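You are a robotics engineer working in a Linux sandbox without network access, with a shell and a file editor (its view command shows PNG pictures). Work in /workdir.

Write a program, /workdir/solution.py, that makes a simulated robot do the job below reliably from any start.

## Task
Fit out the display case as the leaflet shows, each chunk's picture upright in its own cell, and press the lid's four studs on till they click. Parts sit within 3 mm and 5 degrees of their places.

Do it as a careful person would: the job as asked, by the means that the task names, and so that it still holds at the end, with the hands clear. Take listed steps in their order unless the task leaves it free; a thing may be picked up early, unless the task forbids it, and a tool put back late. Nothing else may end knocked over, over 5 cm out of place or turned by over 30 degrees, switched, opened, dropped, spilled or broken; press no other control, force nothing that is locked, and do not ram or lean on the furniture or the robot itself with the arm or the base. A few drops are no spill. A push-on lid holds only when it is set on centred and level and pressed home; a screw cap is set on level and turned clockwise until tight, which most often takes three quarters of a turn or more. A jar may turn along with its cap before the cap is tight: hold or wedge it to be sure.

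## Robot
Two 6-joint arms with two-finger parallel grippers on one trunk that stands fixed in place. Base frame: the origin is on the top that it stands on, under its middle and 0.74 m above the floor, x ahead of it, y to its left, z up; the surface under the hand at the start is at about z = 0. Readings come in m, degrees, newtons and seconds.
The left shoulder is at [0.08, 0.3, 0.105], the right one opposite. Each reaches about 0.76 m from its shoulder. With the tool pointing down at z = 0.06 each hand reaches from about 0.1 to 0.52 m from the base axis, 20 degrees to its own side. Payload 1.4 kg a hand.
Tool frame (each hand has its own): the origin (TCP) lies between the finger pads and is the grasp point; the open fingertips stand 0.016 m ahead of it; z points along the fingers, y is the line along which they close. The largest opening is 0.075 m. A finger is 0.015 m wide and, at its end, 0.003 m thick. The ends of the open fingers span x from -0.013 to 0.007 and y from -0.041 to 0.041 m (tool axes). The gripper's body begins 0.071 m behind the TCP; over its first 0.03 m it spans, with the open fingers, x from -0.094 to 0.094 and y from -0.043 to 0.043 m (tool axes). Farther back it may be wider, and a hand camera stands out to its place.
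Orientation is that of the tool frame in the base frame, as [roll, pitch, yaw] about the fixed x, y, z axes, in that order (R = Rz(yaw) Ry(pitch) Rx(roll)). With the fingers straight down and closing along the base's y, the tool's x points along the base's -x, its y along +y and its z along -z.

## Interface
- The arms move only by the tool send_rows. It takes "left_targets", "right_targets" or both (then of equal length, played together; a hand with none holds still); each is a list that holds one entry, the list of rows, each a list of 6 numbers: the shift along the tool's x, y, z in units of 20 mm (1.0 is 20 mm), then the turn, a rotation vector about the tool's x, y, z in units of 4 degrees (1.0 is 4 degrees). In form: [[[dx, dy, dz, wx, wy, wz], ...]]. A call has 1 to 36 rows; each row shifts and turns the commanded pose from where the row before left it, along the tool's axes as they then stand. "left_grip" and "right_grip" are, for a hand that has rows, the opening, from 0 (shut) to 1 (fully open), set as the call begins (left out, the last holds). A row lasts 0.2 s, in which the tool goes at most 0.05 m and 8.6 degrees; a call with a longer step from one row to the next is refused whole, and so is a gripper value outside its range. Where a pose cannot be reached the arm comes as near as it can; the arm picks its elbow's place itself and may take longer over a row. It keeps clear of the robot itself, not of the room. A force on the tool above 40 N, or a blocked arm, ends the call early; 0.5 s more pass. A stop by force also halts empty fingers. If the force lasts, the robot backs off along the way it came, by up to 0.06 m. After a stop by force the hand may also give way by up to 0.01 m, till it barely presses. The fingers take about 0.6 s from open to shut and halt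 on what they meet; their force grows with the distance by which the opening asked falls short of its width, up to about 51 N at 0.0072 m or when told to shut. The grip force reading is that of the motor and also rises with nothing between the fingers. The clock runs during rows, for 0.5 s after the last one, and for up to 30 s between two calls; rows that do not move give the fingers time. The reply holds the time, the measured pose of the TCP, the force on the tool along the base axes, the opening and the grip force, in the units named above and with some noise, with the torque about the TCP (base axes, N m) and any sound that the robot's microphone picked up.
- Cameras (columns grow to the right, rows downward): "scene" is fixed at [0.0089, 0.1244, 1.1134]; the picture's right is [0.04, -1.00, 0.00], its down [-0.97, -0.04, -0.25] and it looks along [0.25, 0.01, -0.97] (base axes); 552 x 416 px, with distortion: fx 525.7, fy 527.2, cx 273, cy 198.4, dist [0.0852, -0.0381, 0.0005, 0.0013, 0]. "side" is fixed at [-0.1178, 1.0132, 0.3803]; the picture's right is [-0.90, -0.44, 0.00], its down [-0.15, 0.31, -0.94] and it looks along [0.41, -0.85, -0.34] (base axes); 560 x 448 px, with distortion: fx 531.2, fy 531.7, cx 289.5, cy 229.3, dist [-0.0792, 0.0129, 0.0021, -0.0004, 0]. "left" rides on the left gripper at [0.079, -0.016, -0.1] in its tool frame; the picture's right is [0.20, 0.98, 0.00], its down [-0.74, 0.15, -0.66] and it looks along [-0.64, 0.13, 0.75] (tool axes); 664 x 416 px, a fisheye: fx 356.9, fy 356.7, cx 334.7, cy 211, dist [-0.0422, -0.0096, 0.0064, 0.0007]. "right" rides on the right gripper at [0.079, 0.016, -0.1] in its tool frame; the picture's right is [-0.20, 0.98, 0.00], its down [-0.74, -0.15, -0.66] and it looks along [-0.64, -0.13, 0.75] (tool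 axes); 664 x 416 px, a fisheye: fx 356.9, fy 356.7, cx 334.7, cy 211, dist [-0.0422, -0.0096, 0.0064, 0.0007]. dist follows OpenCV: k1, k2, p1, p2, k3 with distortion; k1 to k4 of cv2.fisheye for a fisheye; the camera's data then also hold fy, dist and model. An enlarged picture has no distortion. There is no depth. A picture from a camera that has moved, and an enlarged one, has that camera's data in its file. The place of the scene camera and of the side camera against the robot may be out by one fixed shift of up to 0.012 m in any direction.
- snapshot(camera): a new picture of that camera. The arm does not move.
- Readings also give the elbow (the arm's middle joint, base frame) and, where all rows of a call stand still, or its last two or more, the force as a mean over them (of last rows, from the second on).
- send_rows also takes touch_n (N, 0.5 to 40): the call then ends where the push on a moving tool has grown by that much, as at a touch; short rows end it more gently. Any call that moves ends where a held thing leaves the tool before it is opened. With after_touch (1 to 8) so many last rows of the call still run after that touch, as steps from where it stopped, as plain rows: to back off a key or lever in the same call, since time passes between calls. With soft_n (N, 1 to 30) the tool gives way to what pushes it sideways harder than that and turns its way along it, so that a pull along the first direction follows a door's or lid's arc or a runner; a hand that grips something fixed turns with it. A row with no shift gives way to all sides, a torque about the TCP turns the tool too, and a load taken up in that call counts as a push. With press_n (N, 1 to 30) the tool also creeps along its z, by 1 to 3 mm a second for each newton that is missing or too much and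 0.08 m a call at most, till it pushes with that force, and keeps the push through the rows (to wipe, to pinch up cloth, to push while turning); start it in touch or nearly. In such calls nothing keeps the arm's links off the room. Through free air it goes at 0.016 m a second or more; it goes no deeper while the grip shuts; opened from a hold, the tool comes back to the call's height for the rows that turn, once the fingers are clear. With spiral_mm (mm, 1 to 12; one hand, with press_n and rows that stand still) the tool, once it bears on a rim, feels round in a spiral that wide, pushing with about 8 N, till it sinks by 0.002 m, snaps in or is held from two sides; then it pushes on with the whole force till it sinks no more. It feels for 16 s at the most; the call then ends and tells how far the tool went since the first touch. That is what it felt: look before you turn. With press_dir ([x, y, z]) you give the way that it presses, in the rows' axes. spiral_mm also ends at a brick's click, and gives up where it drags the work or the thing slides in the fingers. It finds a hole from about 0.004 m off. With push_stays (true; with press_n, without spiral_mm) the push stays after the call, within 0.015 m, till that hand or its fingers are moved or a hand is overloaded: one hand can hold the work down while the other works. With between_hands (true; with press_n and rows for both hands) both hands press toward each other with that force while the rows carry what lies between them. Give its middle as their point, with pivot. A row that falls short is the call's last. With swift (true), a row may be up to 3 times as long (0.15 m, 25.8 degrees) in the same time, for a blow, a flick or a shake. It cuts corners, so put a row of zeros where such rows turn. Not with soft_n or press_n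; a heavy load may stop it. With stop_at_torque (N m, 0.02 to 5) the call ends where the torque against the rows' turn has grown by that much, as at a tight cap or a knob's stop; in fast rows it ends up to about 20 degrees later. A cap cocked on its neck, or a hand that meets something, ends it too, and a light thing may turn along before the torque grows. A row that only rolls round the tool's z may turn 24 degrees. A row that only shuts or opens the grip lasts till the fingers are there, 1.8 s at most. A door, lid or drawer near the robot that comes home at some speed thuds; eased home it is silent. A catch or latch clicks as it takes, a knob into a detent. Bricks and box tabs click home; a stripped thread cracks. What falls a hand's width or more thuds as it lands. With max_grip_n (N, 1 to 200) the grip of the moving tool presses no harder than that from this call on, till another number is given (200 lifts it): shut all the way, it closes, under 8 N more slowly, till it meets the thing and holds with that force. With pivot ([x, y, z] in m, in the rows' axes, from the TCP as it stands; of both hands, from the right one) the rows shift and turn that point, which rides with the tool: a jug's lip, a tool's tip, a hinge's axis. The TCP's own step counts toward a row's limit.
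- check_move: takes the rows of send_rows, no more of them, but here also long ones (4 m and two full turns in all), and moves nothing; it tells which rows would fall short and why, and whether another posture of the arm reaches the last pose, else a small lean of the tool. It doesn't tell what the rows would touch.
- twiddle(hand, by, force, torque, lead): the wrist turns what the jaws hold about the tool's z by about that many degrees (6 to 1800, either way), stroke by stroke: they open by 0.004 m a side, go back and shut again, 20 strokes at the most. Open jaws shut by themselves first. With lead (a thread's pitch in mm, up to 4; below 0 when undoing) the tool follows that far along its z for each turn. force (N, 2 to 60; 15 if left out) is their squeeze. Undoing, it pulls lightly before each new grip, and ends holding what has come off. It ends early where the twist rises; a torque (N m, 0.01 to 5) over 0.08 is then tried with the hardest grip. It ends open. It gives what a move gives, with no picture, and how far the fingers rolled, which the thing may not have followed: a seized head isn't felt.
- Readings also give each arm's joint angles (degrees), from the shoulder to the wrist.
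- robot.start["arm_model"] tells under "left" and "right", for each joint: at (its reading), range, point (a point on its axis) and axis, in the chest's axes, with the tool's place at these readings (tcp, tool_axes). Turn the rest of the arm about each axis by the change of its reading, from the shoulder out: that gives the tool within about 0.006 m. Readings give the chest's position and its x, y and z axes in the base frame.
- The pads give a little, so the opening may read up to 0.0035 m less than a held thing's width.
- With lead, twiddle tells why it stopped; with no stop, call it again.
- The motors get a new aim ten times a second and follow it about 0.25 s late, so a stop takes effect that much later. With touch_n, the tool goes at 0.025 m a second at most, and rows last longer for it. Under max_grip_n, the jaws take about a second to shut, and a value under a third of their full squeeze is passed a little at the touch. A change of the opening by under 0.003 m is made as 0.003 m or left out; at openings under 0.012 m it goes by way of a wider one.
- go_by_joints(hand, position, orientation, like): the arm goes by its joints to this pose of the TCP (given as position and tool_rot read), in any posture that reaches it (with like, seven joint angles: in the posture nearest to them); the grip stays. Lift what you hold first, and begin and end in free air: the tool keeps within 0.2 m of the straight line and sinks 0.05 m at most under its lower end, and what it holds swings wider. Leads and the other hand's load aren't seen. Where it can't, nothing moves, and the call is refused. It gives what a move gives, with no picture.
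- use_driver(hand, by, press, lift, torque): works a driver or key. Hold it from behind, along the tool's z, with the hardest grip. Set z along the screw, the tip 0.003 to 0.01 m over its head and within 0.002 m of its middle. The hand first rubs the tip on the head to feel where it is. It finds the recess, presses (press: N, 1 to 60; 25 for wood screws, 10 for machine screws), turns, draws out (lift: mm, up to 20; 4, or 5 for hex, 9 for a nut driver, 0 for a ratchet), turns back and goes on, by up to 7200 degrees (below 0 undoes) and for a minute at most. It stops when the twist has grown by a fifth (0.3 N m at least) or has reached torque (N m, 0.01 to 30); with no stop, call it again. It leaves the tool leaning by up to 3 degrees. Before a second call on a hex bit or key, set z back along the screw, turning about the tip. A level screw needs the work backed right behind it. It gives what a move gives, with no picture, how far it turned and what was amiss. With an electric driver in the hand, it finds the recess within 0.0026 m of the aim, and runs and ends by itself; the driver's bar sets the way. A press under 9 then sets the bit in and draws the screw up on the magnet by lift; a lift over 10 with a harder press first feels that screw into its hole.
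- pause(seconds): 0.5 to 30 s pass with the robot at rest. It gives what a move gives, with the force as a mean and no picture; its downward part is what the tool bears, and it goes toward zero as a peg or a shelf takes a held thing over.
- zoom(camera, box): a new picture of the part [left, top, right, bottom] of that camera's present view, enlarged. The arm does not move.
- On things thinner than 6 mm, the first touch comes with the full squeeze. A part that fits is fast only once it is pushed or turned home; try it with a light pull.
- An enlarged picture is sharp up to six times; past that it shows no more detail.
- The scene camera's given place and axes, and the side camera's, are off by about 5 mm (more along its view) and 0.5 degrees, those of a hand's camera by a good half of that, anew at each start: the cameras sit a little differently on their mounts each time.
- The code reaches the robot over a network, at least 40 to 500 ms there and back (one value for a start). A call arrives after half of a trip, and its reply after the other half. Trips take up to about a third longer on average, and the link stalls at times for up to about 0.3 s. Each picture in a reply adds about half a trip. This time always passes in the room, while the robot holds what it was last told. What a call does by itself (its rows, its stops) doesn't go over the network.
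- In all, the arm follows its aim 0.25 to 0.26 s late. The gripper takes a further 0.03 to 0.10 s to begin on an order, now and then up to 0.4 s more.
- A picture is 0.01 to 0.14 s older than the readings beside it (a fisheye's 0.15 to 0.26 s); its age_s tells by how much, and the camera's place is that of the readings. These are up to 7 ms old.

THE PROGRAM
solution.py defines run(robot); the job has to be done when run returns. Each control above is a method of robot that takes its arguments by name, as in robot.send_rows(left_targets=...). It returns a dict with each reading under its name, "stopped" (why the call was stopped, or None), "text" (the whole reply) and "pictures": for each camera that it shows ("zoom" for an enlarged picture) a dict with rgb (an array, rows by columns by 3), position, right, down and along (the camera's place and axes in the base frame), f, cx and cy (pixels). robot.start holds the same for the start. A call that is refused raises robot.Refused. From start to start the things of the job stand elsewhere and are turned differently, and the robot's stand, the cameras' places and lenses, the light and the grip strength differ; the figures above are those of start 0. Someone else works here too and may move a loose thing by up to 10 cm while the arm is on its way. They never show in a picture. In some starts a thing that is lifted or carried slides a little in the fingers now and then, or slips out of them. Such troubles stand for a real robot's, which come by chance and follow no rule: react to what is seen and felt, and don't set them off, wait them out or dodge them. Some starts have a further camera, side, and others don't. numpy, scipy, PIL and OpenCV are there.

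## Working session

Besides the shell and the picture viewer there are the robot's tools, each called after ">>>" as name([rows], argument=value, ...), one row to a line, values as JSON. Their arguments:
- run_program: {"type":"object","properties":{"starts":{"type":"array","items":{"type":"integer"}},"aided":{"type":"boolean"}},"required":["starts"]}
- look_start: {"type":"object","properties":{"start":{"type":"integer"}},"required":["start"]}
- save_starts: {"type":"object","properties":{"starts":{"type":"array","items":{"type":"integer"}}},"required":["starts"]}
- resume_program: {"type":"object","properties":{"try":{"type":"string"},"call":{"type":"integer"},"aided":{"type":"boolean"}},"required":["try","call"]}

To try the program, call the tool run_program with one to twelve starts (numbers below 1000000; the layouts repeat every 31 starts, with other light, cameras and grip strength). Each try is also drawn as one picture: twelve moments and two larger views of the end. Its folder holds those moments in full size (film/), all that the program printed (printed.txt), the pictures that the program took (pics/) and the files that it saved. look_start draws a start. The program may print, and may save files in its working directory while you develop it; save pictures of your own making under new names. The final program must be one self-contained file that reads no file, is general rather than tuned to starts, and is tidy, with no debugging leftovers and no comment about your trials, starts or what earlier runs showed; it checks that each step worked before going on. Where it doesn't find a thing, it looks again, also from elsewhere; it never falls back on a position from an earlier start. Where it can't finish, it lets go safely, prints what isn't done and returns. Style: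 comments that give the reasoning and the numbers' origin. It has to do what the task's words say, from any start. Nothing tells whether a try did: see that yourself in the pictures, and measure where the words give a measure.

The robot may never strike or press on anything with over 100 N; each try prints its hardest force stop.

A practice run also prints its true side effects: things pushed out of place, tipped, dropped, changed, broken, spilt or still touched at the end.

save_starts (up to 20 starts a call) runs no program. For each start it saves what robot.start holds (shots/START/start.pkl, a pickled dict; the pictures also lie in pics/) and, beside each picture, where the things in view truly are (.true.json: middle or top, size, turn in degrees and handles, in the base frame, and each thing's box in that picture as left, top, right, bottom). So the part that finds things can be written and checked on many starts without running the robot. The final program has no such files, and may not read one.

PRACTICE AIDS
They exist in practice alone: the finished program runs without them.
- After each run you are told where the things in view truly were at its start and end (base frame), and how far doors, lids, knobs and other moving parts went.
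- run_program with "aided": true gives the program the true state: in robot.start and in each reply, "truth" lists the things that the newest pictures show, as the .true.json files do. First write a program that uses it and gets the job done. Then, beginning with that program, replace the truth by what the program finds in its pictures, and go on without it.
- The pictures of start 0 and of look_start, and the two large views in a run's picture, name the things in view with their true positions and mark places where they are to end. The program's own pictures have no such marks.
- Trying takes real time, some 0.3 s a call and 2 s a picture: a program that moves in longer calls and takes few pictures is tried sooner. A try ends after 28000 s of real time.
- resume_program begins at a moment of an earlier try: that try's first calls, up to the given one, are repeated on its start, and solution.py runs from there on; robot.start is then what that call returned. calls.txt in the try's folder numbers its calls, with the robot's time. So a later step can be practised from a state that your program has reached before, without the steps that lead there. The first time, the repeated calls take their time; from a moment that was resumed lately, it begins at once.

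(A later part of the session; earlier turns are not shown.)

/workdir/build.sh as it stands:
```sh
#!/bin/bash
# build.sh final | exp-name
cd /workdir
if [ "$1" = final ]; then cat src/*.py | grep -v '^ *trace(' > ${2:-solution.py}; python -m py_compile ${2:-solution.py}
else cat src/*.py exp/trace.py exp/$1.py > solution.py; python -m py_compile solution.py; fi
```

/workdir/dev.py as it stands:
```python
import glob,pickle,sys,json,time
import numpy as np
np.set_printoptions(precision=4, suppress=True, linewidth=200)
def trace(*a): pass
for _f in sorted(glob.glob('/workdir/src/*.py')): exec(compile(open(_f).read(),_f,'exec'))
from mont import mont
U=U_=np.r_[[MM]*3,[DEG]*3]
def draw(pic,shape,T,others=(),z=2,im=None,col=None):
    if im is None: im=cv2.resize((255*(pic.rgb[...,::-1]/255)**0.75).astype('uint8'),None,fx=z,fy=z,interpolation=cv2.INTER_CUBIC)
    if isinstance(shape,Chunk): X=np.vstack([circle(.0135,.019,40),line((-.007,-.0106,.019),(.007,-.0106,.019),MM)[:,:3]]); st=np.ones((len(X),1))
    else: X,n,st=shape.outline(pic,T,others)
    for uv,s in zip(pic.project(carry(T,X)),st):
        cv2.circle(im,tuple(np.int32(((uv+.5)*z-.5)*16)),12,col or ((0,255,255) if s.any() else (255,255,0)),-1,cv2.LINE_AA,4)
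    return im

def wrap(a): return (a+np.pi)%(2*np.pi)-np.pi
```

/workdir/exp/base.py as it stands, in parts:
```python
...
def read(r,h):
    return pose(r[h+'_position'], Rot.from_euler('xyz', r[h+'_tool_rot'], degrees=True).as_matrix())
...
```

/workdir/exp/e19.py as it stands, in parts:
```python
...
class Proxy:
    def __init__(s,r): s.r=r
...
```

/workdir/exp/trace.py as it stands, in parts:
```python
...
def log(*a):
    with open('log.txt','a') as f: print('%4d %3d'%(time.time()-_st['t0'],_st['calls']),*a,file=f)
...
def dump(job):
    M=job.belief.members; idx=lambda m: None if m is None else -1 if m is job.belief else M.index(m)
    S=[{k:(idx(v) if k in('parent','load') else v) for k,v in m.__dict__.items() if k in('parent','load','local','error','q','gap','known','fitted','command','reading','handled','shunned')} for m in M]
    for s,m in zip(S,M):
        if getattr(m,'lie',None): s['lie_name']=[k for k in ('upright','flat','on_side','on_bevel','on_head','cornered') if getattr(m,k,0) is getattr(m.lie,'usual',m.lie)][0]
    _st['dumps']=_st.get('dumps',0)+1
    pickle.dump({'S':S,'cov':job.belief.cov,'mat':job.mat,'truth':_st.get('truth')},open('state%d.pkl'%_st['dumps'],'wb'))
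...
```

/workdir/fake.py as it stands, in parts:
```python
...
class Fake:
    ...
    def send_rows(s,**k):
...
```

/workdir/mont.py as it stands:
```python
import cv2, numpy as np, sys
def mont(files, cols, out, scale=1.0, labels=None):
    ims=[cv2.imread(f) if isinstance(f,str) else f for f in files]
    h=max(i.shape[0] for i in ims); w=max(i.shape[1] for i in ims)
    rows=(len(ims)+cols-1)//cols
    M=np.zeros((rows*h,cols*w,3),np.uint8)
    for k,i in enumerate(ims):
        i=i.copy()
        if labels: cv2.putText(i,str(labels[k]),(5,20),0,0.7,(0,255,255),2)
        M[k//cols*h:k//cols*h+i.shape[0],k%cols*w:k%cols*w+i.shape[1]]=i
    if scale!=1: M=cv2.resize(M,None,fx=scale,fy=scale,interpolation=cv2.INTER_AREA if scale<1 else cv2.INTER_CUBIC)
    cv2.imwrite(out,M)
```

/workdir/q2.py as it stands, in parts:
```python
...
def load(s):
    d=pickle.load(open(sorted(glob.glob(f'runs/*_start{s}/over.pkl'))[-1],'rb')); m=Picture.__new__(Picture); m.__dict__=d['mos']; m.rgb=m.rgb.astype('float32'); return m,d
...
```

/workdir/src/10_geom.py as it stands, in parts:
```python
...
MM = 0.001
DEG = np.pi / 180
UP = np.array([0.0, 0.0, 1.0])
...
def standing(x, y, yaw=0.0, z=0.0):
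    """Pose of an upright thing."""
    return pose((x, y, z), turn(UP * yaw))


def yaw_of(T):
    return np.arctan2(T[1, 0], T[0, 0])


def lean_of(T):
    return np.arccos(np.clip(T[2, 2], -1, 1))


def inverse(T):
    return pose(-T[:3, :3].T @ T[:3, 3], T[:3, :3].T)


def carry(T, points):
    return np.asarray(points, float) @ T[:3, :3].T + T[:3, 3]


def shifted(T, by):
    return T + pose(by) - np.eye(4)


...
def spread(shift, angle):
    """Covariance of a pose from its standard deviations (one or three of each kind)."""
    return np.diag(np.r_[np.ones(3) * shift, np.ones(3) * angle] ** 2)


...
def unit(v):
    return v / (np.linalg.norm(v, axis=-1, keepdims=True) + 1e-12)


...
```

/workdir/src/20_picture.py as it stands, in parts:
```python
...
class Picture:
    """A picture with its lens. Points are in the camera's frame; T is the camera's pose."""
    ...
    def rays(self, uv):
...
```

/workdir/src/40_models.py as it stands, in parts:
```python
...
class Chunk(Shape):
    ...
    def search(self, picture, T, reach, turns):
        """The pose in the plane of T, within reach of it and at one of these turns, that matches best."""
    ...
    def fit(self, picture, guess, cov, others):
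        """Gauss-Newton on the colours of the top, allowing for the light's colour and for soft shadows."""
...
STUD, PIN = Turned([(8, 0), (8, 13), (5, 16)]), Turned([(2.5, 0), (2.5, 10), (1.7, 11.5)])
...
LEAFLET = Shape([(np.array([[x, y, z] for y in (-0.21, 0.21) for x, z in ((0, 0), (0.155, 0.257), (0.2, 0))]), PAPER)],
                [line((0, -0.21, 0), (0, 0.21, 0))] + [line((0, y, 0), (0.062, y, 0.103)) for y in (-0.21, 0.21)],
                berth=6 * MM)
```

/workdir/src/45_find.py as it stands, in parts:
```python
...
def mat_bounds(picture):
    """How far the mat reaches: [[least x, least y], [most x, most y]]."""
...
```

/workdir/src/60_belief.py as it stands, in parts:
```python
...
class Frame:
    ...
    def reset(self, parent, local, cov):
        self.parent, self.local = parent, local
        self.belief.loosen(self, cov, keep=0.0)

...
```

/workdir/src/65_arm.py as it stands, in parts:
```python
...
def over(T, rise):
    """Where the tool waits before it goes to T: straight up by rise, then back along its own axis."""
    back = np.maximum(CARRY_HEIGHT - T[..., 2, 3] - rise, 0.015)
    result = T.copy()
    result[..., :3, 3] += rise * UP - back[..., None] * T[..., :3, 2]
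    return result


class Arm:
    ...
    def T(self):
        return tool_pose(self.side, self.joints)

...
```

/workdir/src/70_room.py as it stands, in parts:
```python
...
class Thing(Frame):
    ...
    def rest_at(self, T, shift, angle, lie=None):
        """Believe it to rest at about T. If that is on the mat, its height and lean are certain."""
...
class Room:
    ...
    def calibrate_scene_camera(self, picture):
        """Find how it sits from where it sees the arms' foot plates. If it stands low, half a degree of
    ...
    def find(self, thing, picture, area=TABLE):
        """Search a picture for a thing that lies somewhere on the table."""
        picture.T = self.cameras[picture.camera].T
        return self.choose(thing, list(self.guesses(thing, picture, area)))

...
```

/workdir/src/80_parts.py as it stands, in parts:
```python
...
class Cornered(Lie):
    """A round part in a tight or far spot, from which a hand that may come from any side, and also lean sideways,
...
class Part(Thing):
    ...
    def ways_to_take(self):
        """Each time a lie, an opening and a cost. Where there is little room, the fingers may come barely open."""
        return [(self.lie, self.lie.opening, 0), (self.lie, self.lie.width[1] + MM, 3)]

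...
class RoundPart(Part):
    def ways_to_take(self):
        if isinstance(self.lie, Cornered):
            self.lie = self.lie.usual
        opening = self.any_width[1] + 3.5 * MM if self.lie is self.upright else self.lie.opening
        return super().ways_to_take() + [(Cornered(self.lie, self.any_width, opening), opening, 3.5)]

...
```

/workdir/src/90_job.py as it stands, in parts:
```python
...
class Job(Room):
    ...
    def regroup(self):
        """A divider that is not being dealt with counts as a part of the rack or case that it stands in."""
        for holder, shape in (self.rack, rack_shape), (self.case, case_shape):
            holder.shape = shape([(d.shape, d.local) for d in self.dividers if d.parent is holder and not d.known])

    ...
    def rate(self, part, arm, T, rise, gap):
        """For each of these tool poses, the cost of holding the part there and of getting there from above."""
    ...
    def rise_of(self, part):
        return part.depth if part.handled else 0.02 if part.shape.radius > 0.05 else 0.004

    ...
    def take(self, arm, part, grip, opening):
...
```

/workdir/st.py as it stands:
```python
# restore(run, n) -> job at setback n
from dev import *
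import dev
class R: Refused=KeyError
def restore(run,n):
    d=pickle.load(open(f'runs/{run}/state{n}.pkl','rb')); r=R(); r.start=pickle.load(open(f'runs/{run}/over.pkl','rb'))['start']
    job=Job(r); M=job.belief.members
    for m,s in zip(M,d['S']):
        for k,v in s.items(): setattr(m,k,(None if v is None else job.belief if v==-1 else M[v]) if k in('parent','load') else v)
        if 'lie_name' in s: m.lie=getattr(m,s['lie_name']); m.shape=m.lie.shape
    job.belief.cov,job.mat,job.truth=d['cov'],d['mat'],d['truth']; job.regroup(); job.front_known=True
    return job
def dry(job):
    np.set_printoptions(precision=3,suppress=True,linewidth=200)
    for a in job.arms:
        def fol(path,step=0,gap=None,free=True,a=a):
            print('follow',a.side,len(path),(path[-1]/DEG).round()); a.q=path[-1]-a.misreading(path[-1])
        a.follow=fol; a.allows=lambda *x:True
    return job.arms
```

>>> resume_program(try="070_start173", call=578, aided=true)

```text
start 173: the program ran to its end; ended at 1048 s after 34 calls; force stops 0; side effects: none; picture: runs/072_start173/film.png
truly, at the start (base frame, m): display case middle [0.336, 0.169, 0.024], turned 91.0 degrees; long divider middle [0.483, 0.53, 0.019], turned -98.0 degrees; short divider middle [0.388, 0.544, 0.019], turned -98.0 degrees; short divider middle [0.42, 0.539, 0.019], turned -98.0 degrees; short divider middle [0.451, 0.535, 0.019], turned -98.0 degrees; red painted chunk middle [0.341, -0.033, 0.01], turned 11.0 degrees; yellow painted chunk middle [0.091, 0.099, 0.01], turned -111.0 degrees; blue painted chunk middle [0.183, -0.132, 0.01], turned 156.0 degrees; pink painted chunk middle [0.472, 0.3, 0.01], turned -165.0 degrees; green painted chunk middle [0.158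, -0.268, 0.01], turned 157.0 degrees; black painted chunk middle [0.173, 0.081, 0.01], turned 136.0 degrees; orange painted chunk middle [0.127, -0.06, 0.01], turned -119.0 degrees; purple painted chunk middle [0.18, 0.209, 0.01], turned 114.0 degrees; clear lid middle [0.565, -0.148, 0.012], turned -15.0 degrees; press stud middle [0.354, 0.442, 0.008], turned 70.0 degrees; press stud middle [0.32, 0.521, 0.008], turned 106.0 degrees
truly, at the end (base frame, m): display case middle [0.336, 0.169, 0.024], turned 91.0 degrees; long divider middle [0.335, 0.168, 0.022], turned 91.0 degrees; short divider middle [0.334, 0.236, 0.022], turned -179.0 degrees; short divider middle [0.337, 0.1, 0.022], turned -179.0 degrees; short divider middle [0.335, 0.169, 0.022], turned -179.0 degrees; red painted chunk middle [0.306, 0.066, 0.018], turned 91.0 degrees; yellow painted chunk middle [0.305, 0.134, 0.018], turned 92.0 degrees; blue painted chunk middle [0.305, 0.202, 0.018], turned 91.0 degrees; pink painted chunk middle [0.303, 0.27, 0.018], turned 91.0 degrees; green painted chunk middle [0.368, 0.068, 0.018], turned 90.0 degrees; black painted chunk middle [0.366, 0.136, 0.018], turned 92.0 degrees; orange painted chunk middle [0.366, 0.203, 0.018], turned 91.0 degrees; purple painted chunk middle [0.365, 0.272, 0.018], turned 91.0 degrees; clear lid middle [0.336, 0.168, 0.048], turned 91.0 degrees; press stud middle [0.269, 0.307, 0.048], turned 81.0 degrees; press stud middle [0.403, 0.031, 0.048], turned -27.0 degrees
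```

```bash
cd /workdir; grep -v "fit#" runs/072_start173/log.txt | cut -c1-220; cat > t173.py <<'E'
from st import *
job=restore('072_start173',1); L,R_=dry(job); s=job.studs[3]
print('stud',s.T[:3,3],'mat',job.mat,'leaflet',job.leaflet.T[:3,3],yaw_of(job.leaflet.T)/DEG, 'berth',LEAFLET.berth)
print(np.unique(carry(job.leaflet.T,LEAFLET.corners).round(3),axis=0))
E
export OMP_NUM_THREADS=1 PYTHONPATH=.:$PYTHONPATH; python t173.py; grep -n "LEAFLET" -B3 -A8 src/40_models.py | head -50; cat src/55_hand.py | head -60
```

```text
 840   0 plates 0.9907407407407407 107.0 [ 2.77  0.38  9.87 -0.04 -0.19 -0.39]
 846  11   send l 23 {} [-99.8 490.3 171.1] F [0.09, 0.05, -0.87] gap 0.0749 
 851  21 True True
 851  21 True
 854  22   send l 21 {} [305.6 342.5 172.5] F [0.08, 0.18, -0.17] gap 0.0749 
 861  29   send l 22 {'left_grip': 1.0} [463.9 420.9 178.5] F [-1.74, 0.21, -1.04] gap 0.0749 
 865  30 FOUND stud 4 ['upright'] [707.27 516.59   8.  ] z [-0.  0.  1.] x [1. 0. 0.] TRUE [([0.269, 0.307, 0.048], 81.0, 0)]
 865  30 DONE False
stud [ 0.707  0.517 -0.   ] mat [[-0.044 -0.434]
 [ 0.74   0.778]] leaflet [0.529 0.265 0.   ] 0.5337582184546121 berth 0.006
[[0.527 0.475 0.   ]
 [0.531 0.055 0.   ]
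 [0.682 0.476 0.257]
 [0.686 0.056 0.257]
 [0.727 0.477 0.   ]
 [0.731 0.057 0.   ]]
278-STUD, PIN = Turned([(8, 0), (8, 13), (5, 16)]), Turned([(2.5, 0), (2.5, 10), (1.7, 11.5)])
279-LUMP = Turned([(16.5, 0), (16.5, 19)], STONE, 1.3 * MM)        # a chunk whose picture does not show
280-# The leaflet is a tent 0.42 m wide whose 0.3 m face leans back at 59 degrees; origin mid-foot, facing -x.
281:LEAFLET = Shape([(np.array([[x, y, z] for y in (-0.21, 0.21) for x, z in ((0, 0), (0.155, 0.257), (0.2, 0))]), PAPER)],
282-                [line((0, -0.21, 0), (0, 0.21, 0))] + [line((0, y, 0), (0.062, y, 0.103)) for y in (-0.21, 0.21)],
283-                berth=6 * MM)
284-
285-
# ---------------------------------------------------------------- the hand
# Tool frame, millimetres. A finger's edge toward the camera is straight; the other one slants.
# Each level: z, x of the slanting edge, thickness.

FINGER_LEVELS = [(15.5, -5.5, 3), (-12, -31, 8), (-34, -51, 17), (-47, -92, 23), (-55, -92, 26)]
FINGER_EDGE, WIDEST = 7, 0.075
MOUNTS = {"left": nudge([0.079, -0.016, -0.1, -0.5997, -0.488, 1.3039]),        # the cameras, as designed
          "right": nudge([0.079, 0.016, -0.1, -0.515, -0.6326, 1.69])}


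def finger_corners(gap, side, extra=0.0):
    """A finger's four corners at each level, grown by extra millimetres."""
    inner = gap / 2 / MM
    return np.array([box((x - 1.4 * extra, FINGER_EDGE + extra),
                         (side * (inner - extra / 2), side * (inner + thickness + extra)), (z + extra,))
                     for z, x, thickness in FINGER_LEVELS])


@functools.lru_cache(None)
def hand_shape(gap):
    pieces = [box((-95, 10), (-50, 50), (-86, -51)), box((-75, -14), (-30, 30), (-190, -86)),
              box((66, 104), (-34, 34), (-128, -93)), box((-14, 70), (-22, 22), (-140, -105))]
    for side in -1, 1:
        levels = finger_corners(gap, side, 1.2)
        pieces += [np.vstack(pair) for pair in zip(levels, levels[1:])]
    return Shape([(points, HIDING) for points in pieces])


def hand_balls(side, gap):
    """The hand as balls (x, y, z, radius): bare points on the fingers' ends, with room to spare elsewhere."""
    balls = [(0.085, MOUNTS[side][1, 3], -0.11, 0.019), (0.05, 0, -0.12, 0.016), (0.015, 0, -0.125, 0.016)]
    balls += [(x, y, -0.069, 0.024) for x in (-0.08, -0.043, -0.006) for y in (-0.033, 0, 0.033)]
    balls += [(-0.0445, 0, z, 0.036) for z in (-0.11, -0.14, -0.17)]
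    for finger in -1, 1:
        levels = finger_corners(gap, finger)
        for k, radius, count in (0, 0.0, 7), (1, 2 * MM, 3), (2, 5 * MM, 3):
            points = np.linspace(levels[k], levels[k + 1], count)[k > 0:].reshape(-1, 3)
            balls += [(*point, radius) for point in points]
    return np.array(balls)


def limb_balls(side, q):
    """Upper arm, forearm and wrist motors as balls: centres (... x n x 3) and radii."""
    joints = skeleton(side, q)
    motor = joints[..., 3, :] + (about(2, q[..., 0]) @ about(1, q[..., 1:4].sum(-1)))[..., 0] * -0.065
    shares = np.array([(1 - far, far, 0) for far in (0.2, 0.4, 0.6, 0.8, 1)] + [(0, 1 - far, far) for far in (0.3, 0.65, 1)])
    centres = [shares @ joints[..., :3, :], motor[..., None, :], (motor + joints[..., 2, :] - joints[..., 3, :])[..., None, :]]
    return np.concatenate(centres, -2), np.array([0.034, 0.036, 0.036, 0.04, 0.07, 0.06, 0.05, 0.045, 0.045, 0.025])


class FingerOutline:
    """The open fingers as their own camera sees them; fitting it tells how the camera sits on the hand."""

    roughness, swelling = Shape.roughness, Shape.swelling

    def __init__(self, gap):
        g = gap / 2 / MM
        strokes = [((7, g + 20.34, -42), (7, g + 10.32, -18)), ((7, g + 6.81, -7), (7, g + 3.44, 12)),
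                   ((7, g + 2.2, 15.48), (7, g + 0.5, 15.48)), ((-10.32, g, 10), (-38.51, g + 1.5, -22))]
        one = np.vstack([line(np.array(a) * MM, np.array(b) * MM, pitch * MM)
```

```bash
cd /workdir; cat > t_c.py <<'E'
import glob,re
for f in sorted(glob.glob('runs/0[4-7]*/log.txt')):
    L=open(f).read().split('\n')
    for i,l in enumerate(L):
        m=re.search(r'plan (stud \d) at \[(.*?)\] taking (\S+) direct (\S+) (\w+) tilt (\d+)',l)
        if m and (float(m[3])>2.5 or int(m[6])>38):
            out=''
            for k in L[i+1:i+40]:
                if 'SETBACK' in k: out=k[9:70]; break
                if 'in hand' in k:
                    out='hand '+k.split('[')[1][:28]; j=L.index(k,i); out+=' d'+L[j-1].split(' d ')[1][:20] if ' d ' in L[j-1] else ''; break
                if ' plan ' in k: out='replan'; break
            s=int(f.split('start')[1].split('/')[0])
            print(f[5:8],s,'L%d'%(s%31),m[2],m[3],m[4],m[5][0],m[6],out)
E
python t_c.py | awk '{$1=$1};1' | tail -70
```

```text
052 111 L18 0.65 0.51 0. 6.36 6.36 l 54 hand 14.03 3. 21.54 12 d[ 8.24 0.52 -0.56 -
052 113 L20 0.62 0.31 -0. 3.56 4.49 l 30 hand 2.58 -0.25 17.99 -0 d[ 1.77 0.17 -0.98 -
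053 115 L22 0.57 0.22 0.01 4.89 inf l 20 SETBACK#13 the stud 1 was not where it had been @ install pla
053 116 L23 0.13 0.29 0.01 4.29 4.29 l 25 SETBACK#6 the left arm was held up @ install place fetch take
053 116 L23 0.13 0.29 0.01 9.61 9.61 l 30 SETBACK#7 the left arm was held up @ install place fetch set_
053 118 L25 0.63 0.6 -0. 4.51 6.60 l 45 hand 8. 0.19 20.31 34 d[ 3.25 2.39 -1.13 -
062 135 L11 0.54 0.53 -0. 2.92 4.37 l 20 hand 4.37 -0.02 20.08 41 d[-0.46 -0.34 0.36
064 142 L18 0.64 0.51 -0. 6.17 6.17 l 54 hand 12.26 3.7 21.94 13 d[ 8.72 0.48 -2.14 -
065 149 L25 0.63 0.6 -0. 4.46 15.22 l 45 hand 6.61 -0.33 18.28 35 d[ 3.05 1.87 0.29 -
065 151 L27 0.51 0.41 -0. 2.74 2.87 l 10 hand 1.57 -0.02 19.8 104 d[-0.53 -1.23 -0.17
071 173 L18 0.64 0.51 -0. 6.47 6.47 l 54 hand 11.46 3.05 20.96 13 d[ 5.11 0.39 -0.03 -
```

```bash
cd /workdir; cat > solution.py <<'E'
import numpy as np, pickle
def run(robot):
    out=[]
    def look(tag,r):
        out.append((tag,robot.zoom(camera='left',box=[265,80,405,220])['pictures']['zoom'],{k:v for k,v in r.items() if k.startswith('left')}))
        print(tag,r['left_position'],r['left_tool_rot'],r['left_contact_force'],r['left_finger_gap']); pickle.dump(out,open('out.pkl','wb'))
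    look('start',robot.start)
    for g in (0.021,0.0175,0.014,0.0):
        look(g,robot.send_rows(left_targets=[[[0]*6]*4],left_grip=g/0.075))
E
```

```text
(no output)
```

>>> resume_program(try="070_start173", call=573, aided=true)

```text
start 173: the program ran to its end; ended at 1018 s after 9 calls; force stops 0; side effects: case stud3 is still touched; picture: runs/073_start173/film.png
truly, at the start (base frame, m): display case middle [0.336, 0.169, 0.024], turned 91.0 degrees; long divider middle [0.483, 0.53, 0.019], turned -98.0 degrees; short divider middle [0.388, 0.544, 0.019], turned -98.0 degrees; short divider middle [0.42, 0.539, 0.019], turned -98.0 degrees; short divider middle [0.451, 0.535, 0.019], turned -98.0 degrees; red painted chunk middle [0.341, -0.033, 0.01], turned 11.0 degrees; yellow painted chunk middle [0.091, 0.099, 0.01], turned -111.0 degrees; blue painted chunk middle [0.183, -0.132, 0.01], turned 156.0 degrees; pink painted chunk middle [0.472, 0.3, 0.01], turned -165.0 degrees; green painted chunk middle [0.158, -0.268, 0.01], turned 157.0 degrees; black painted chunk middle [0.173, 0.081, 0.01], turned 136.0 degrees; orange painted chunk middle [0.127, -0.06, 0.01], turned -119.0 degrees; purple painted chunk middle [0.18, 0.209, 0.01], turned 114.0 degrees; clear lid middle [0.565, -0.148, 0.012], turned -15.0 degrees; press stud middle [0.354, 0.442, 0.008], turned 70.0 degrees; press stud middle [0.32, 0.521, 0.008], turned 106.0 degrees
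truly, at the end (base frame, m): display case middle [0.336, 0.169, 0.024], turned 91.0 degrees; long divider middle [0.335, 0.168, 0.022], turned 91.0 degrees; short divider middle [0.334, 0.236, 0.022], turned -179.0 degrees; short divider middle [0.337, 0.1, 0.022], turned -179.0 degrees; short divider middle [0.335, 0.169, 0.022], turned -179.0 degrees; red painted chunk middle [0.306, 0.066, 0.018], turned 91.0 degrees; yellow painted chunk middle [0.305, 0.134, 0.018], turned 92.0 degrees; blue painted chunk middle [0.305, 0.202, 0.018], turned 91.0 degrees; pink painted chunk middle [0.303, 0.27, 0.018], turned 91.0 degrees; green painted chunk middle [0.368, 0.068, 0.018], turned 90.0 degrees; black painted chunk middle [0.366, 0.136, 0.018], turned 92.0 degrees; orange painted chunk middle [0.366, 0.203, 0.018], turned 91.0 degrees; purple painted chunk middle [0.365, 0.272, 0.018], turned 91.0 degrees; clear lid middle [0.336, 0.168, 0.048], turned 91.0 degrees; press stud middle [0.269, 0.307, 0.048], turned 81.0 degrees; press stud middle [0.403, 0.031, 0.048], turned -27.0 degrees
start [0.6392, 0.5192, 0.0241] [-145.2, 45.9, -154.5] [-3.4, -1.9, 0.2] 0.0257
0.021 [0.6392, 0.5191, 0.0241] [-145.1, 45.9, -154.5] [0.4, 0.3, 0.0] 0.0205
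0.0175 [0.6402, 0.5189, 0.0247] [-145.0, 46.1, -154.5] [-2.9, -2.2, -0.2] 0.0175
0.014 [0.6412, 0.5187, 0.0258] [-144.8, 46.4, -154.5] [1.4, 1.3, 2.7] 0.0152
0.0 [0.6406, 0.5195, 0.0259] [-144.8, 46.5, -154.5] [-2.1, -1.3, -0.2] 0.0142
```

```bash
cd /workdir; python - <<'E'
from PIL import Image
import pickle
out=pickle.load(open('runs/073_start173/out.pkl','rb'))
W=Image.new('RGB',(400*3,400*2))
for k,(t,p,r) in enumerate(out):
    i=Image.fromarray(p['rgb']); i.thumbnail((400,400)); W.paste(i,((k%3)*400,(k//3)*400))
W.save('v/a.png')
E
```

```text
(no output)
```

View /workdir/v/a.png

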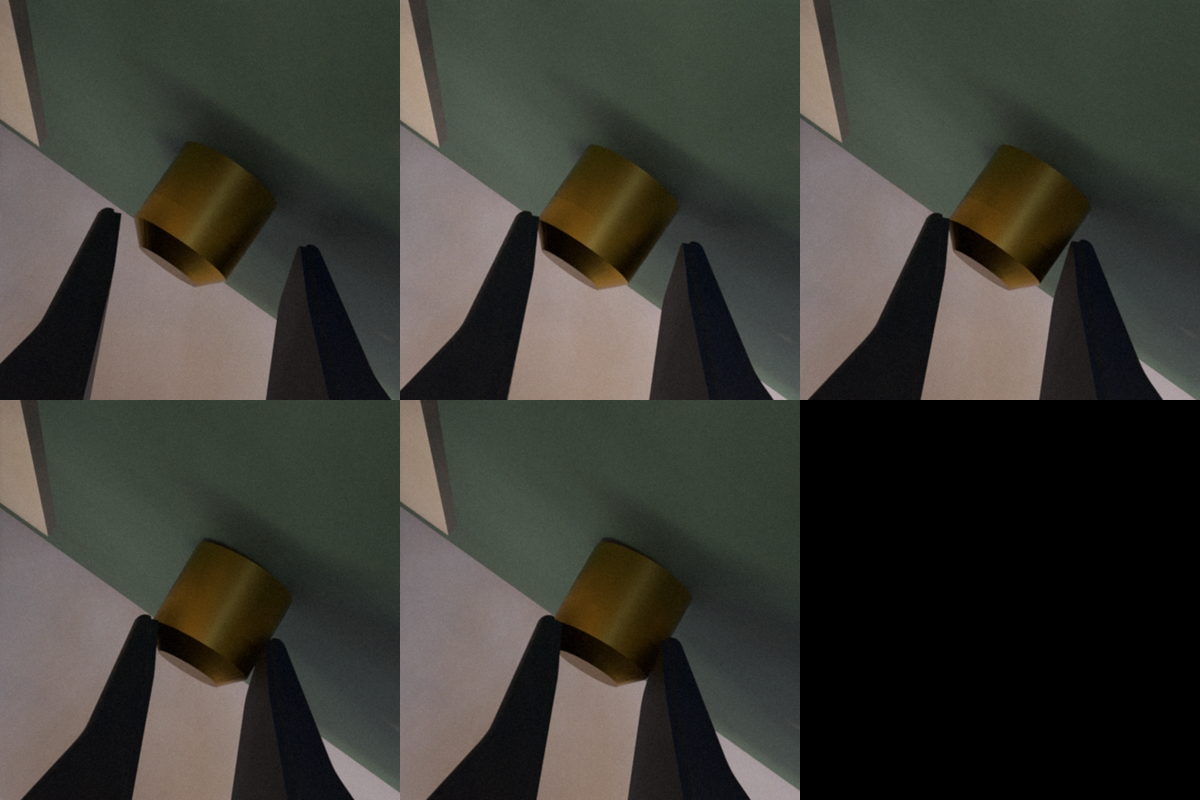

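```bash
cd /workdir; cat > exp/raw2.py <<'E'
import numpy as np, pickle
from scipy.spatial.transform import Rotation as Rot
def run(robot):
    out=[]
    def look(tag,r):
        out.append((tag,robot.zoom(camera='left',box=[265,80,405,220])['pictures']['zoom'],{k:v for k,v in r.items() if k.startswith('left')}))
        print(tag,r['left_position'],r['left_tool_rot'],r['left_contact_force'],r['left_finger_gap']); pickle.dump(out,open('out.pkl','wb'))
    R=Rot.from_euler('xyz',robot.start['left_tool_rot'],degrees=True).as_matrix()
    def go(v,n=2): return robot.send_rows(left_targets=[[list(R.T@np.array(v)/20/n)+[0,0,0]]*n+[[0]*6]*2])
    def grip(g,**k): return robot.send_rows(left_targets=[[[0]*6]*5],left_grip=g/0.075,**k)
E
cp exp/raw2.py solution.py; cat >> solution.py <<'E'
    look('sunk',go([0,0,-5])); look('shut',grip(0)); look('up',go([-40,12,40],5))
E
grep -n "def press(" -A12 src/90_job.py
```

```text
498:    def press(self, arm, force, commands=(), **options):
499-        """Have the robot feel its way straight down till it pushes with this force."""
500-        down = unit((inverse(arm.command) @ arm.commands_near([shifted(arm.T, -5 * MM * UP)])[0])[:3, 3])
501-        arm.send([*commands] + [arm.command] * (3 if commands else 7), press_n=force, press_dir=down.tolist(), **options)
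502-        if force > 4:
503-            arm.ease_off()
504-
505-    def wiggle(self, arm, size, rows, sink=0.0):
506-        """Commands that rub the held part's ends to and fro, each at its own pace, so that each passes over
507-        its slot or pin. The joints' friction swallows up to 2 mm of each stroke."""
508-        part, poses = arm.load, []
509-        for k in range(1, rows + 1):
510-            one, other, lengthwise = size * min((k + 3) / 16, 1, (rows - k) / 4) * np.sin(np.array([1.57, 1.1, 0.45]) * k)
```

>>> resume_program(try="070_start173", call=573, aided=true)

```text
start 173: the program ran to its end; ended at 1017 s after 6 calls; force stops 0; side effects: case stud3 is still touched; case stud3 does not stay where it was left; picture: runs/074_start173/film.png
truly, at the start (base frame, m): display case middle [0.336, 0.169, 0.024], turned 91.0 degrees; long divider middle [0.483, 0.53, 0.019], turned -98.0 degrees; short divider middle [0.388, 0.544, 0.019], turned -98.0 degrees; short divider middle [0.42, 0.539, 0.019], turned -98.0 degrees; short divider middle [0.451, 0.535, 0.019], turned -98.0 degrees; red painted chunk middle [0.341, -0.033, 0.01], turned 11.0 degrees; yellow painted chunk middle [0.091, 0.099, 0.01], turned -111.0 degrees; blue painted chunk middle [0.183, -0.132, 0.01], turned 156.0 degrees; pink painted chunk middle [0.472, 0.3, 0.01], turned -165.0 degrees; green painted chunk middle [0.158, -0.268, 0.01], turned 157.0 degrees; black painted chunk middle [0.173, 0.081, 0.01], turned 136.0 degrees; orange painted chunk middle [0.127, -0.06, 0.01], turned -119.0 degrees; purple painted chunk middle [0.18, 0.209, 0.01], turned 114.0 degrees; clear lid middle [0.565, -0.148, 0.012], turned -15.0 degrees;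 press stud middle [0.354, 0.442, 0.008], turned 70.0 degrees; press stud middle [0.32, 0.521, 0.008], turned 106.0 degrees
truly, at the end (base frame, m): display case middle [0.336, 0.169, 0.024], turned 91.0 degrees; long divider middle [0.335, 0.168, 0.022], turned 91.0 degrees; short divider middle [0.334, 0.236, 0.022], turned -179.0 degrees; short divider middle [0.337, 0.1, 0.022], turned -179.0 degrees; short divider middle [0.335, 0.169, 0.022], turned -179.0 degrees; red painted chunk middle [0.306, 0.066, 0.018], turned 91.0 degrees; yellow painted chunk middle [0.305, 0.134, 0.018], turned 92.0 degrees; blue painted chunk middle [0.305, 0.202, 0.018], turned 91.0 degrees; pink painted chunk middle [0.303, 0.27, 0.018], turned 91.0 degrees; green painted chunk middle [0.368, 0.068, 0.018], turned 90.0 degrees; black painted chunk middle [0.366, 0.136, 0.018], turned 92.0 degrees; orange painted chunk middle [0.366, 0.203, 0.018], turned 91.0 degrees; purple painted chunk middle [0.365, 0.272, 0.018], turned 91.0 degrees; clear lid middle [0.336, 0.168, 0.048], turned 91.0 degrees; press stud middle [0.269, 0.307, 0.048], turned 81.0 degrees; press stud middle [0.403, 0.031, 0.048], turned -27.0 degrees
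sunk [0.6394, 0.5186, 0.0228] [-144.5, 46.1, -154.4] [-1.4, 2.4, 3.8] 0.0254
shut [0.6412, 0.5177, 0.0236] [-144.0, 46.7, -154.2] [2.2, 1.5, 3.1] 0.0149
up [0.6005, 0.5322, 0.0549] [-145.4, 45.8, -154.2] [3.1, 1.8, -0.9] 0.0149
```

```bash
cd /workdir; cp exp/raw2.py solution.py; cat >> solution.py <<'E'
    go([4,-1.3,0]); look('sunk',go([0,0,-5])); look('shut',grip(0,max_grip_n=6)); grip(0,max_grip_n=200); look('up',go([-40,12,40],5))
E
cat > sh3.py <<'E'
from PIL import Image
import pickle,sys,glob
W=Image.new('RGB',(340*3,340*len(sys.argv[1:])))
for j,n in enumerate(sys.argv[1:]):
  for k,(t,p,r) in enumerate(pickle.load(open(glob.glob(f'runs/{n}_*/out.pkl')[0],'rb'))):
    i=Image.fromarray(p['rgb']); i.thumbnail((340,340)); W.paste(i,(k*340,j*340))
W.save('v/a.png')
E
```

```text
(no output)
```

>>> resume_program(try="070_start173", call=573, aided=true)

```text
start 173: the program ran to its end; ended at 1021 s after 8 calls; force stops 0; side effects: case stud3 is still touched; picture: runs/075_start173/film.png
truly, at the start (base frame, m): display case middle [0.336, 0.169, 0.024], turned 91.0 degrees; long divider middle [0.483, 0.53, 0.019], turned -98.0 degrees; short divider middle [0.388, 0.544, 0.019], turned -98.0 degrees; short divider middle [0.42, 0.539, 0.019], turned -98.0 degrees; short divider middle [0.451, 0.535, 0.019], turned -98.0 degrees; red painted chunk middle [0.341, -0.033, 0.01], turned 11.0 degrees; yellow painted chunk middle [0.091, 0.099, 0.01], turned -111.0 degrees; blue painted chunk middle [0.183, -0.132, 0.01], turned 156.0 degrees; pink painted chunk middle [0.472, 0.3, 0.01], turned -165.0 degrees; green painted chunk middle [0.158, -0.268, 0.01], turned 157.0 degrees; black painted chunk middle [0.173,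 0.081, 0.01], turned 136.0 degrees; orange painted chunk middle [0.127, -0.06, 0.01], turned -119.0 degrees; purple painted chunk middle [0.18, 0.209, 0.01], turned 114.0 degrees; clear lid middle [0.565, -0.148, 0.012], turned -15.0 degrees; press stud middle [0.354, 0.442, 0.008], turned 70.0 degrees; press stud middle [0.32, 0.521, 0.008], turned 106.0 degrees
truly, at the end (base frame, m): display case middle [0.336, 0.169, 0.024], turned 91.0 degrees; long divider middle [0.335, 0.168, 0.022], turned 91.0 degrees; short divider middle [0.334, 0.236, 0.022], turned -179.0 degrees; short divider middle [0.337, 0.1, 0.022], turned -179.0 degrees; short divider middle [0.335, 0.169, 0.022], turned -179.0 degrees; red painted chunk middle [0.306, 0.066, 0.018], turned 91.0 degrees; yellow painted chunk middle [0.305, 0.134, 0.018], turned 92.0 degrees; blue painted chunk middle [0.305, 0.202, 0.018], turned 91.0 degrees; pink painted chunk middle [0.303, 0.27, 0.018], turned 91.0 degrees; green painted chunk middle [0.368, 0.068, 0.018], turned 90.0 degrees; black painted chunk middle [0.366, 0.136, 0.018], turned 92.0 degrees; orange painted chunk middle [0.366, 0.203, 0.018], turned 91.0 degrees; purple painted chunk middle [0.365, 0.272, 0.018], turned 91.0 degrees; clear lid middle [0.336, 0.168, 0.048], turned 91.0 degrees; press stud middle [0.269, 0.307, 0.048], turned 81.0 degrees; press stud middle [0.403, 0.031, 0.048], turned -27.0 degrees
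sunk [0.643, 0.5175, 0.0226] [-144.8, 46.1, -154.6] [-1.8, 0.8, 4.5] 0.0254
shut [0.6468, 0.5182, 0.024] [-144.9, 47.2, -154.6] [-1.9, -0.8, 2.8] 0.0155
up [0.604, 0.5299, 0.0555] [-145.4, 45.8, -154.4] [3.6, 1.7, 0.1] 0.0149
```

```bash
cd /workdir; python sh3.py 074 075
```

```text
(no output)
```

View /workdir/v/a.png

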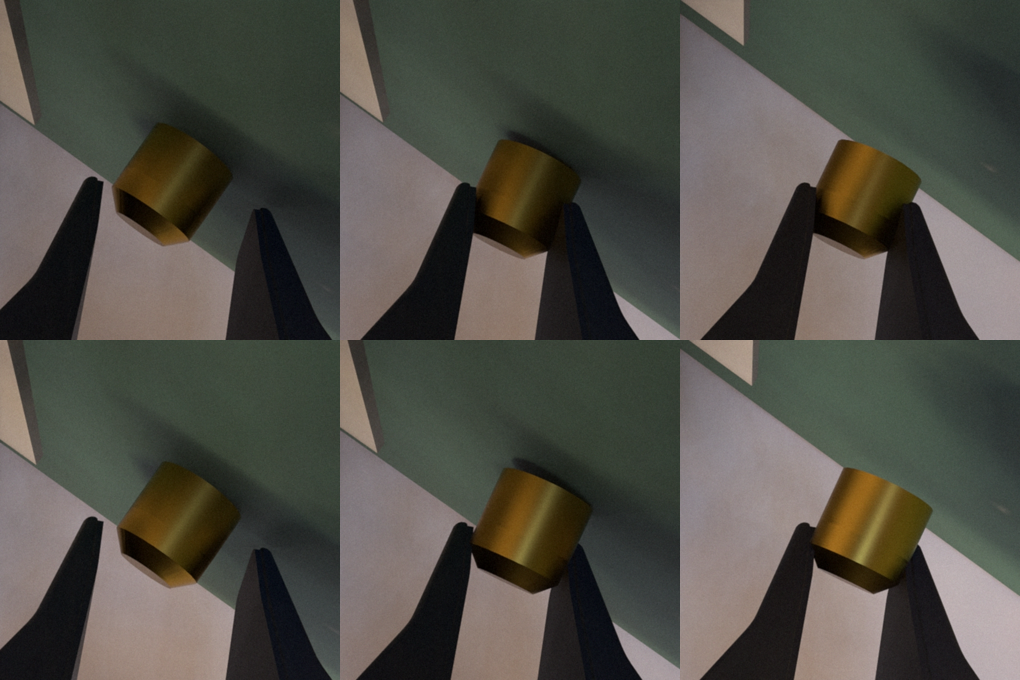

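```bash
cd /workdir; ./build.sh e19; cat > t173.py <<'E'
from st import *
import dev
job=restore('072_start173',1); L,R_=dry(job); s=job.studs[3]
for run,k in ('073',0),('074',0),('075',0):
    t,p,r=pickle.load(open(f'runs/{run}_start173/out.pkl','rb'))[k]
    L.take(r); P=Picture(p,'left'); P.T=L.camera.T
    G=inverse(P.T)@standing(.648,.51)
    G[:3,3]=P.rays(np.array([[P.width*.58,P.height*.42]]))[0]*.145
    for sd in 4,2,2:
        f=STUD.fit(P,G,spread(sd*MM,[.5*DEG,.5*DEG,0.01]),lambda T:[]); G=f.T
    S=P.T@G; c=carry(L.T,np.array([[7,0,15.5],[-1,0,11]])*MM); fw=unit(L.T[:3,2]*[1,1,0]); fw=unit(np.cross(UP,L.T[:3,1])); fw*=np.sign(fw[0])
    print(run,f.share,'stud ahead of lowest corner / contact',(S[:3,3]-c)@fw/MM,'height',(c[:,2]-S[2,3])/MM)
job=restore('072_start173',1); L,R_=dry(job); s=job.studs[3]; s.handled=False
gs=dev.grip_set
G=Cornered.__init__.__globals__
for z in 11,7:
    G['grip_set']=lambda a,b,c,d:gs(a,b,c,(-1,z))
    lie=Cornered(s.upright,s.any_width,.0255)
    for y in .503,.508,.513,.52:
        row=[]
        for x in .635,.645,.655,.665,.675,.69:
            s.rest_at(standing(x,y),MM,DEG,s.upright)
            c=lie.costs+job.rate(s,L,s.T@lie.grips,.004,.0255); g=c.argmin()
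            row.append('%5.1f/%3d'%(c[g],np.arcsin(lie.grips[g][2,1])/DEG))
        print(z,y,*row)
E
export OMP_NUM_THREADS=1 PYTHONPATH=.:$PYTHONPATH; python t173.py
```

```text
073 0.808958190156006 stud ahead of lowest corner / contact [9.288 7.574] height [10.363 18.63 ]
074 0.7407758679649719 stud ahead of lowest corner / contact [9.302 7.656] height [ 9.598 17.854]
075 0.9622348303210384 stud ahead of lowest corner / contact [-0.436 -2.099] height [ 7.891 16.157]
11 0.503   inf/  0   inf/  0   inf/  0   inf/  0   inf/  0   inf/  0
11 0.508   6.6/-25   6.9/-25   7.8/-25   9.3/-25   inf/  0   inf/  0
11 0.513   6.0/-25   6.4/-25   7.4/-25   6.6/-25   7.3/-25   9.5/-25
11 0.52   5.3/-18   6.0/-25   6.4/-25   6.5/-18   7.8/-25   inf/  0
7 0.503   inf/  0   inf/  0   inf/  0   inf/  0   inf/  0   inf/  0
7 0.508   6.6/-25   7.1/-25   8.2/-25   9.9/-25   inf/  0   inf/  0
7 0.513   6.0/-25   6.6/-25   7.8/-25   6.8/-25   7.7/-25   inf/  0
7 0.52   5.5/-25   5.5/-25   6.0/-25   7.0/-18   8.2/-25   inf/  0
```

```bash
cd /workdir; grep -ln "over.pkl" *.py | head; wc -l dev.py; for d in runs/*; do s=${d##*start}; if [ $((s%31)) = 18 ] && [ -f $d/over.pkl ]; then echo $d; fi; done; f=$(grep -ln "over.pkl" *.py | xargs ls -t | grep -v '^st.py' | head -1); echo $f; head -30 $f | cut -c1-260
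```

```text
f3.py
q2.py
q6.py
q7.py
q8.py
q9.py
sol_e5_039.py
solution.py
st.py
16 dev.py
runs/022_start18
runs/027_start18
runs/032_start18
runs/037_start80
runs/038_start80
runs/052_start111
runs/064_start142
runs/071_start173
runs/072_start173
solution.py
"""Fit out the display case: four dividers, eight picture chunks, the lid and its four studs.

The arms' readings are off by millimetres and degrees, and the slots leave half a millimetre, so every
part is aimed by sight: models of the things are fitted to the pictures, and one Kalman filter joins
these fits with the readings. A step that does not check out raises Setback and is planned anew.

Lengths are in metres and angles in radians, unless a comment says otherwise.
"""

import contextlib
import copy
import functools
import itertools

import cv2
import numpy as np
from scipy.optimize import linprog
from scipy.spatial import ConvexHull

MM = 0.001
DEG = np.pi / 180
UP = np.array([0.0, 0.0, 1.0])


# ---------------------------------------------------------------- poses
# A pose is a 4 x 4 matrix; a small change of one is six numbers, shift then turn.

def turn(vector):
    return cv2.Rodrigues(np.asarray(vector, float))[0]
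```

```bash
cd /workdir; cat dev.py | cut -c1-220; for f in q9.py q8.py; do echo "# $f"; cat $f | cut -c1-260 | head -24; done
```

```text
import glob,pickle,sys,json,time
import numpy as np
np.set_printoptions(precision=4, suppress=True, linewidth=200)
def trace(*a): pass
for _f in sorted(glob.glob('/workdir/src/*.py')): exec(compile(open(_f).read(),_f,'exec'))
from mont import mont
U=U_=np.r_[[MM]*3,[DEG]*3]
def draw(pic,shape,T,others=(),z=2,im=None,col=None):
    if im is None: im=cv2.resize((255*(pic.rgb[...,::-1]/255)**0.75).astype('uint8'),None,fx=z,fy=z,interpolation=cv2.INTER_CUBIC)
    if isinstance(shape,Chunk): X=np.vstack([circle(.0135,.019,40),line((-.007,-.0106,.019),(.007,-.0106,.019),MM)[:,:3]]); st=np.ones((len(X),1))
    else: X,n,st=shape.outline(pic,T,others)
    for uv,s in zip(pic.project(carry(T,X)),st):
        cv2.circle(im,tuple(np.int32(((uv+.5)*z-.5)*16)),12,col or ((0,255,255) if s.any() else (255,255,0)),-1,cv2.LINE_AA,4)
    return im

def wrap(a): return (a+np.pi)%(2*np.pi)-np.pi
# q9.py
from f3 import *
def one(s):
    d=pickle.load(open(sorted(glob.glob(f'runs/*_start{s}/over.pkl'))[-1],'rb')); m=Picture.__new__(Picture); m.__dict__=d['mos']; m.rgb=m.rgb.astype('float32')
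    r=R(); r.start=d['start']; L=[]
    dev.trace=lambda k,*a: L.append('%s %.2f/%d'%(a[0].name[:1],a[4].share,a[4].count)) if k=='fit' else None
    job=Job(r); job.calibrate_scene_camera(job.lenses['scene']); m.T=job.cameras['scene'].T; job.mat=mat_bounds(m)
    for a,q in zip(job.arms,d['q']): a.q=q
    ok=[job.find(t,m) for t in (job.case,job.leaflet)]
    return s%31,f'{s:3d} '+''.join('.X'[not o] for o in ok)+' %4.0f %4.0f %3.0f '%(*job.leaflet.T[:2,3]/MM,yaw_of(job.leaflet.T)/DEG)+' '.join(L)
if __name__=='__main__':
    from multiprocessing import Pool
    cv2.setNumThreads(1)
    S=list(map(int,sys.argv[1:])) or sorted({int(f.split('start')[1].split('/')[0]) for f in glob.glob('runs/*/over.pkl')})
    for _,l in sorted(Pool(2).map(one,S)): print(l.replace('0.','.'))
# q8.py
from f3 import *
ims=[];lab=[]
for s in map(int,sys.argv[1:]):
    d=pickle.load(open(sorted(glob.glob(f'runs/*_start{s}/over.pkl'))[-1],'rb')); m=Picture.__new__(Picture); m.__dict__=d['mos']; m.rgb=m.rgb.astype('float32')
    points,tints,shows=from_above(m,0,5*MM,broadly=True)
    rgb=m.sample(m.pixel(points))*shows[...,None]
    g=lambda a: np.repeat((np.clip(a,0,1)*shows*255).astype('uint8')[...,None],3,2)
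    ims+=[rgb[...,::-1].astype('uint8'),g(pale(tints)),g(mat_like(tints)),g((tints[...,2]-4)/1.5)]; lab+=[str(s),'pale','mat','lum']
mont(ims,4,'v/a.png',1,lab)
```

```bash
cd /workdir; cp -r src src_bak70; cat > q10.py <<'E'
from f3 import *
def load(f):
    d=pickle.load(open(f,'rb')); m=Picture.__new__(Picture); m.__dict__=d['mos']; m.rgb=m.rgb.astype('float32')
    r=R(); r.start=d['start']; dev.trace=lambda *a:None
    job=Job(r); job.calibrate_scene_camera(job.lenses['scene']); m.T=job.cameras['scene'].T; job.mat=mat_bounds(m)
    for a,q in zip(job.arms,d['q']): a.q=q
    for t in job.things:
        if t not in job.dividers: job.find(t,m)
    for p in job.dividers: p.reset(job.case,p.seat,spread(MM,DEG))
    job.regroup()
    return job
def cost(job,p):
    least=np.inf
    for lie,op,c in p.ways_to_take():
        if c<least: least=min(least,c+(lie.costs+[job.rate(p,a,p.T@lie.grips,job.rise_of(p),op) for a in job.arms]).min())
    return least
def one(f):
    s=int(f.split('start')[1].split('/')[0]); job=load(f); out=[]
    for p in job.chunks+[job.lid]+job.studs:
        if p.known:
            c=cost(job,p); T=p.T
            if c>3:
                cs=[]
                for v in (6,0),(-6,0),(0,6),(0,-6):
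                    p.rest_at(shifted(T,np.r_[v,0]*MM),MM,DEG); cs.append(cost(job,p))
                out.append('%s (%.0f %.0f) %.1f [%s]'%(p.name[:4],*T[:2,3]/MM,c,' '.join('%.0f'%x for x in cs)))
        p.reset(p.site,p.seat,spread(MM,DEG)); p.known=True
    return s%31,s,out
if __name__=='__main__':
    from multiprocessing import Pool
    cv2.setNumThreads(1)
    F={int(f.split('start')[1].split('/')[0]):f for f in sorted(glob.glob('runs/*/over.pkl')) if f[5:8]!='072'}
    S=list(map(int,sys.argv[1:])) or [max(s for s in F if s%31==l) for l in range(31)]+[18,80,111,142]
    for l,s,o in sorted(Pool(2).map(one,[F[s] for s in S],1)):
        if o: print('L%d'%l,s,' | '.join(o))
E
export OMP_NUM_THREADS=1 PYTHONPATH=.:$PYTHONPATH; time python q10.py
```

```text
L2 157 gree (123 -353) 4.9 [4 5 5 5]
L18 18 stud (649 509) 9.9 [10 10 10 inf]
L18 111 stud (649 509) 10.0 [11 10 10 inf]
L18 142 stud (648 511) 10.0 [11 10 10 inf]
L18 173 stud (647 509) 10.2 [11 10 10 inf]
L19 143 blue (133 -239) 4.3 [4 4 3 4]
L25 149 stud (634 598) 4.7 [5 4 5 4]
real	5m55.446s
user	11m26.890s
sys	0m1.375s
```

```bash
cd /workdir; cat > t173.py <<'E'
from st import *
import dev
job=restore('072_start173',1); L,R_=dry(job); s=job.studs[3]; s.handled=True
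gs=dev.grip_set
G=Cornered.__init__.__globals__
for top in 56,71:
    G['grip_set']=lambda a,b,c,d:gs(a,range(-35,top,5),c,(-1,7))
    lie=Cornered(s.upright,s.any_width,0)
    for y in .495,.503,.51,.517,.56:
        row=[]
        for x in .6,.645,.675,.707,.725:
            s.rest_at(standing(x,y),MM,DEG,s.upright)
            c=lie.costs+job.rate(s,L,shifted(s.T,.016*UP)@lie.grips,.03,0); g=c.argmin()
            c0=s.upright.costs+job.rate(s,L,shifted(s.T,.016*UP)@s.upright.grips,.03,0)
            row.append('%5.1f/%3d/%2d(%4.0f)'%(c[g],np.arcsin(lie.grips[g][2,1])/DEG,180-lean_of(lie.grips[g])/DEG,c0.min()))
        print(top,'%.3f'%y,*row)
E
export OMP_NUM_THREADS=1 PYTHONPATH=.:$PYTHONPATH; python t173.py
```

```text
56 0.495   2.1/ -9/36( inf)   inf/  0/35( inf)   inf/  0/35( inf)   inf/  0/35( inf)   inf/  0/35( inf)
56 0.503   2.2/ -9/36( inf)   inf/  0/35( inf)   inf/  0/35( inf)   inf/  0/35( inf)   inf/  0/35( inf)
56 0.510   2.4/-17/34( inf)   6.6/-25/54( inf)   inf/  0/35( inf)   inf/  0/35( inf)   inf/  0/35( inf)
56 0.517   2.4/-17/34(   6)   5.8/-18/52( inf)   8.3/-25/58( inf)   inf/  0/35( inf)   inf/  0/35( inf)
56 0.560   1.7/  0/40(   3)   2.7/  0/50(   5)   3.7/  0/54(   7)   inf/  0/35( inf)   inf/  0/35( inf)
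71 0.495   2.1/ -9/36( inf)   inf/  0/35( inf)   inf/  0/35( inf)   inf/  0/35( inf)   inf/  0/35( inf)
71 0.503   2.2/ -9/36( inf)   inf/  0/35( inf)   inf/  0/35( inf)   inf/  0/35( inf)   inf/  0/35( inf)
71 0.510   2.4/-17/34( inf)   6.6/-25/54( inf)   inf/  0/35( inf)   inf/  0/35( inf)   inf/  0/35( inf)
71 0.517   2.4/-17/34(   6)   5.8/-18/52( inf)   7.3/-25/63( inf)   inf/  0/35( inf)   inf/  0/35( inf)
71 0.560   1.7/  0/40(   3)   2.7/  0/50(   5)   3.7/  0/54(   7)   9.2/-25/63( inf)   inf/  0/35( inf)
```

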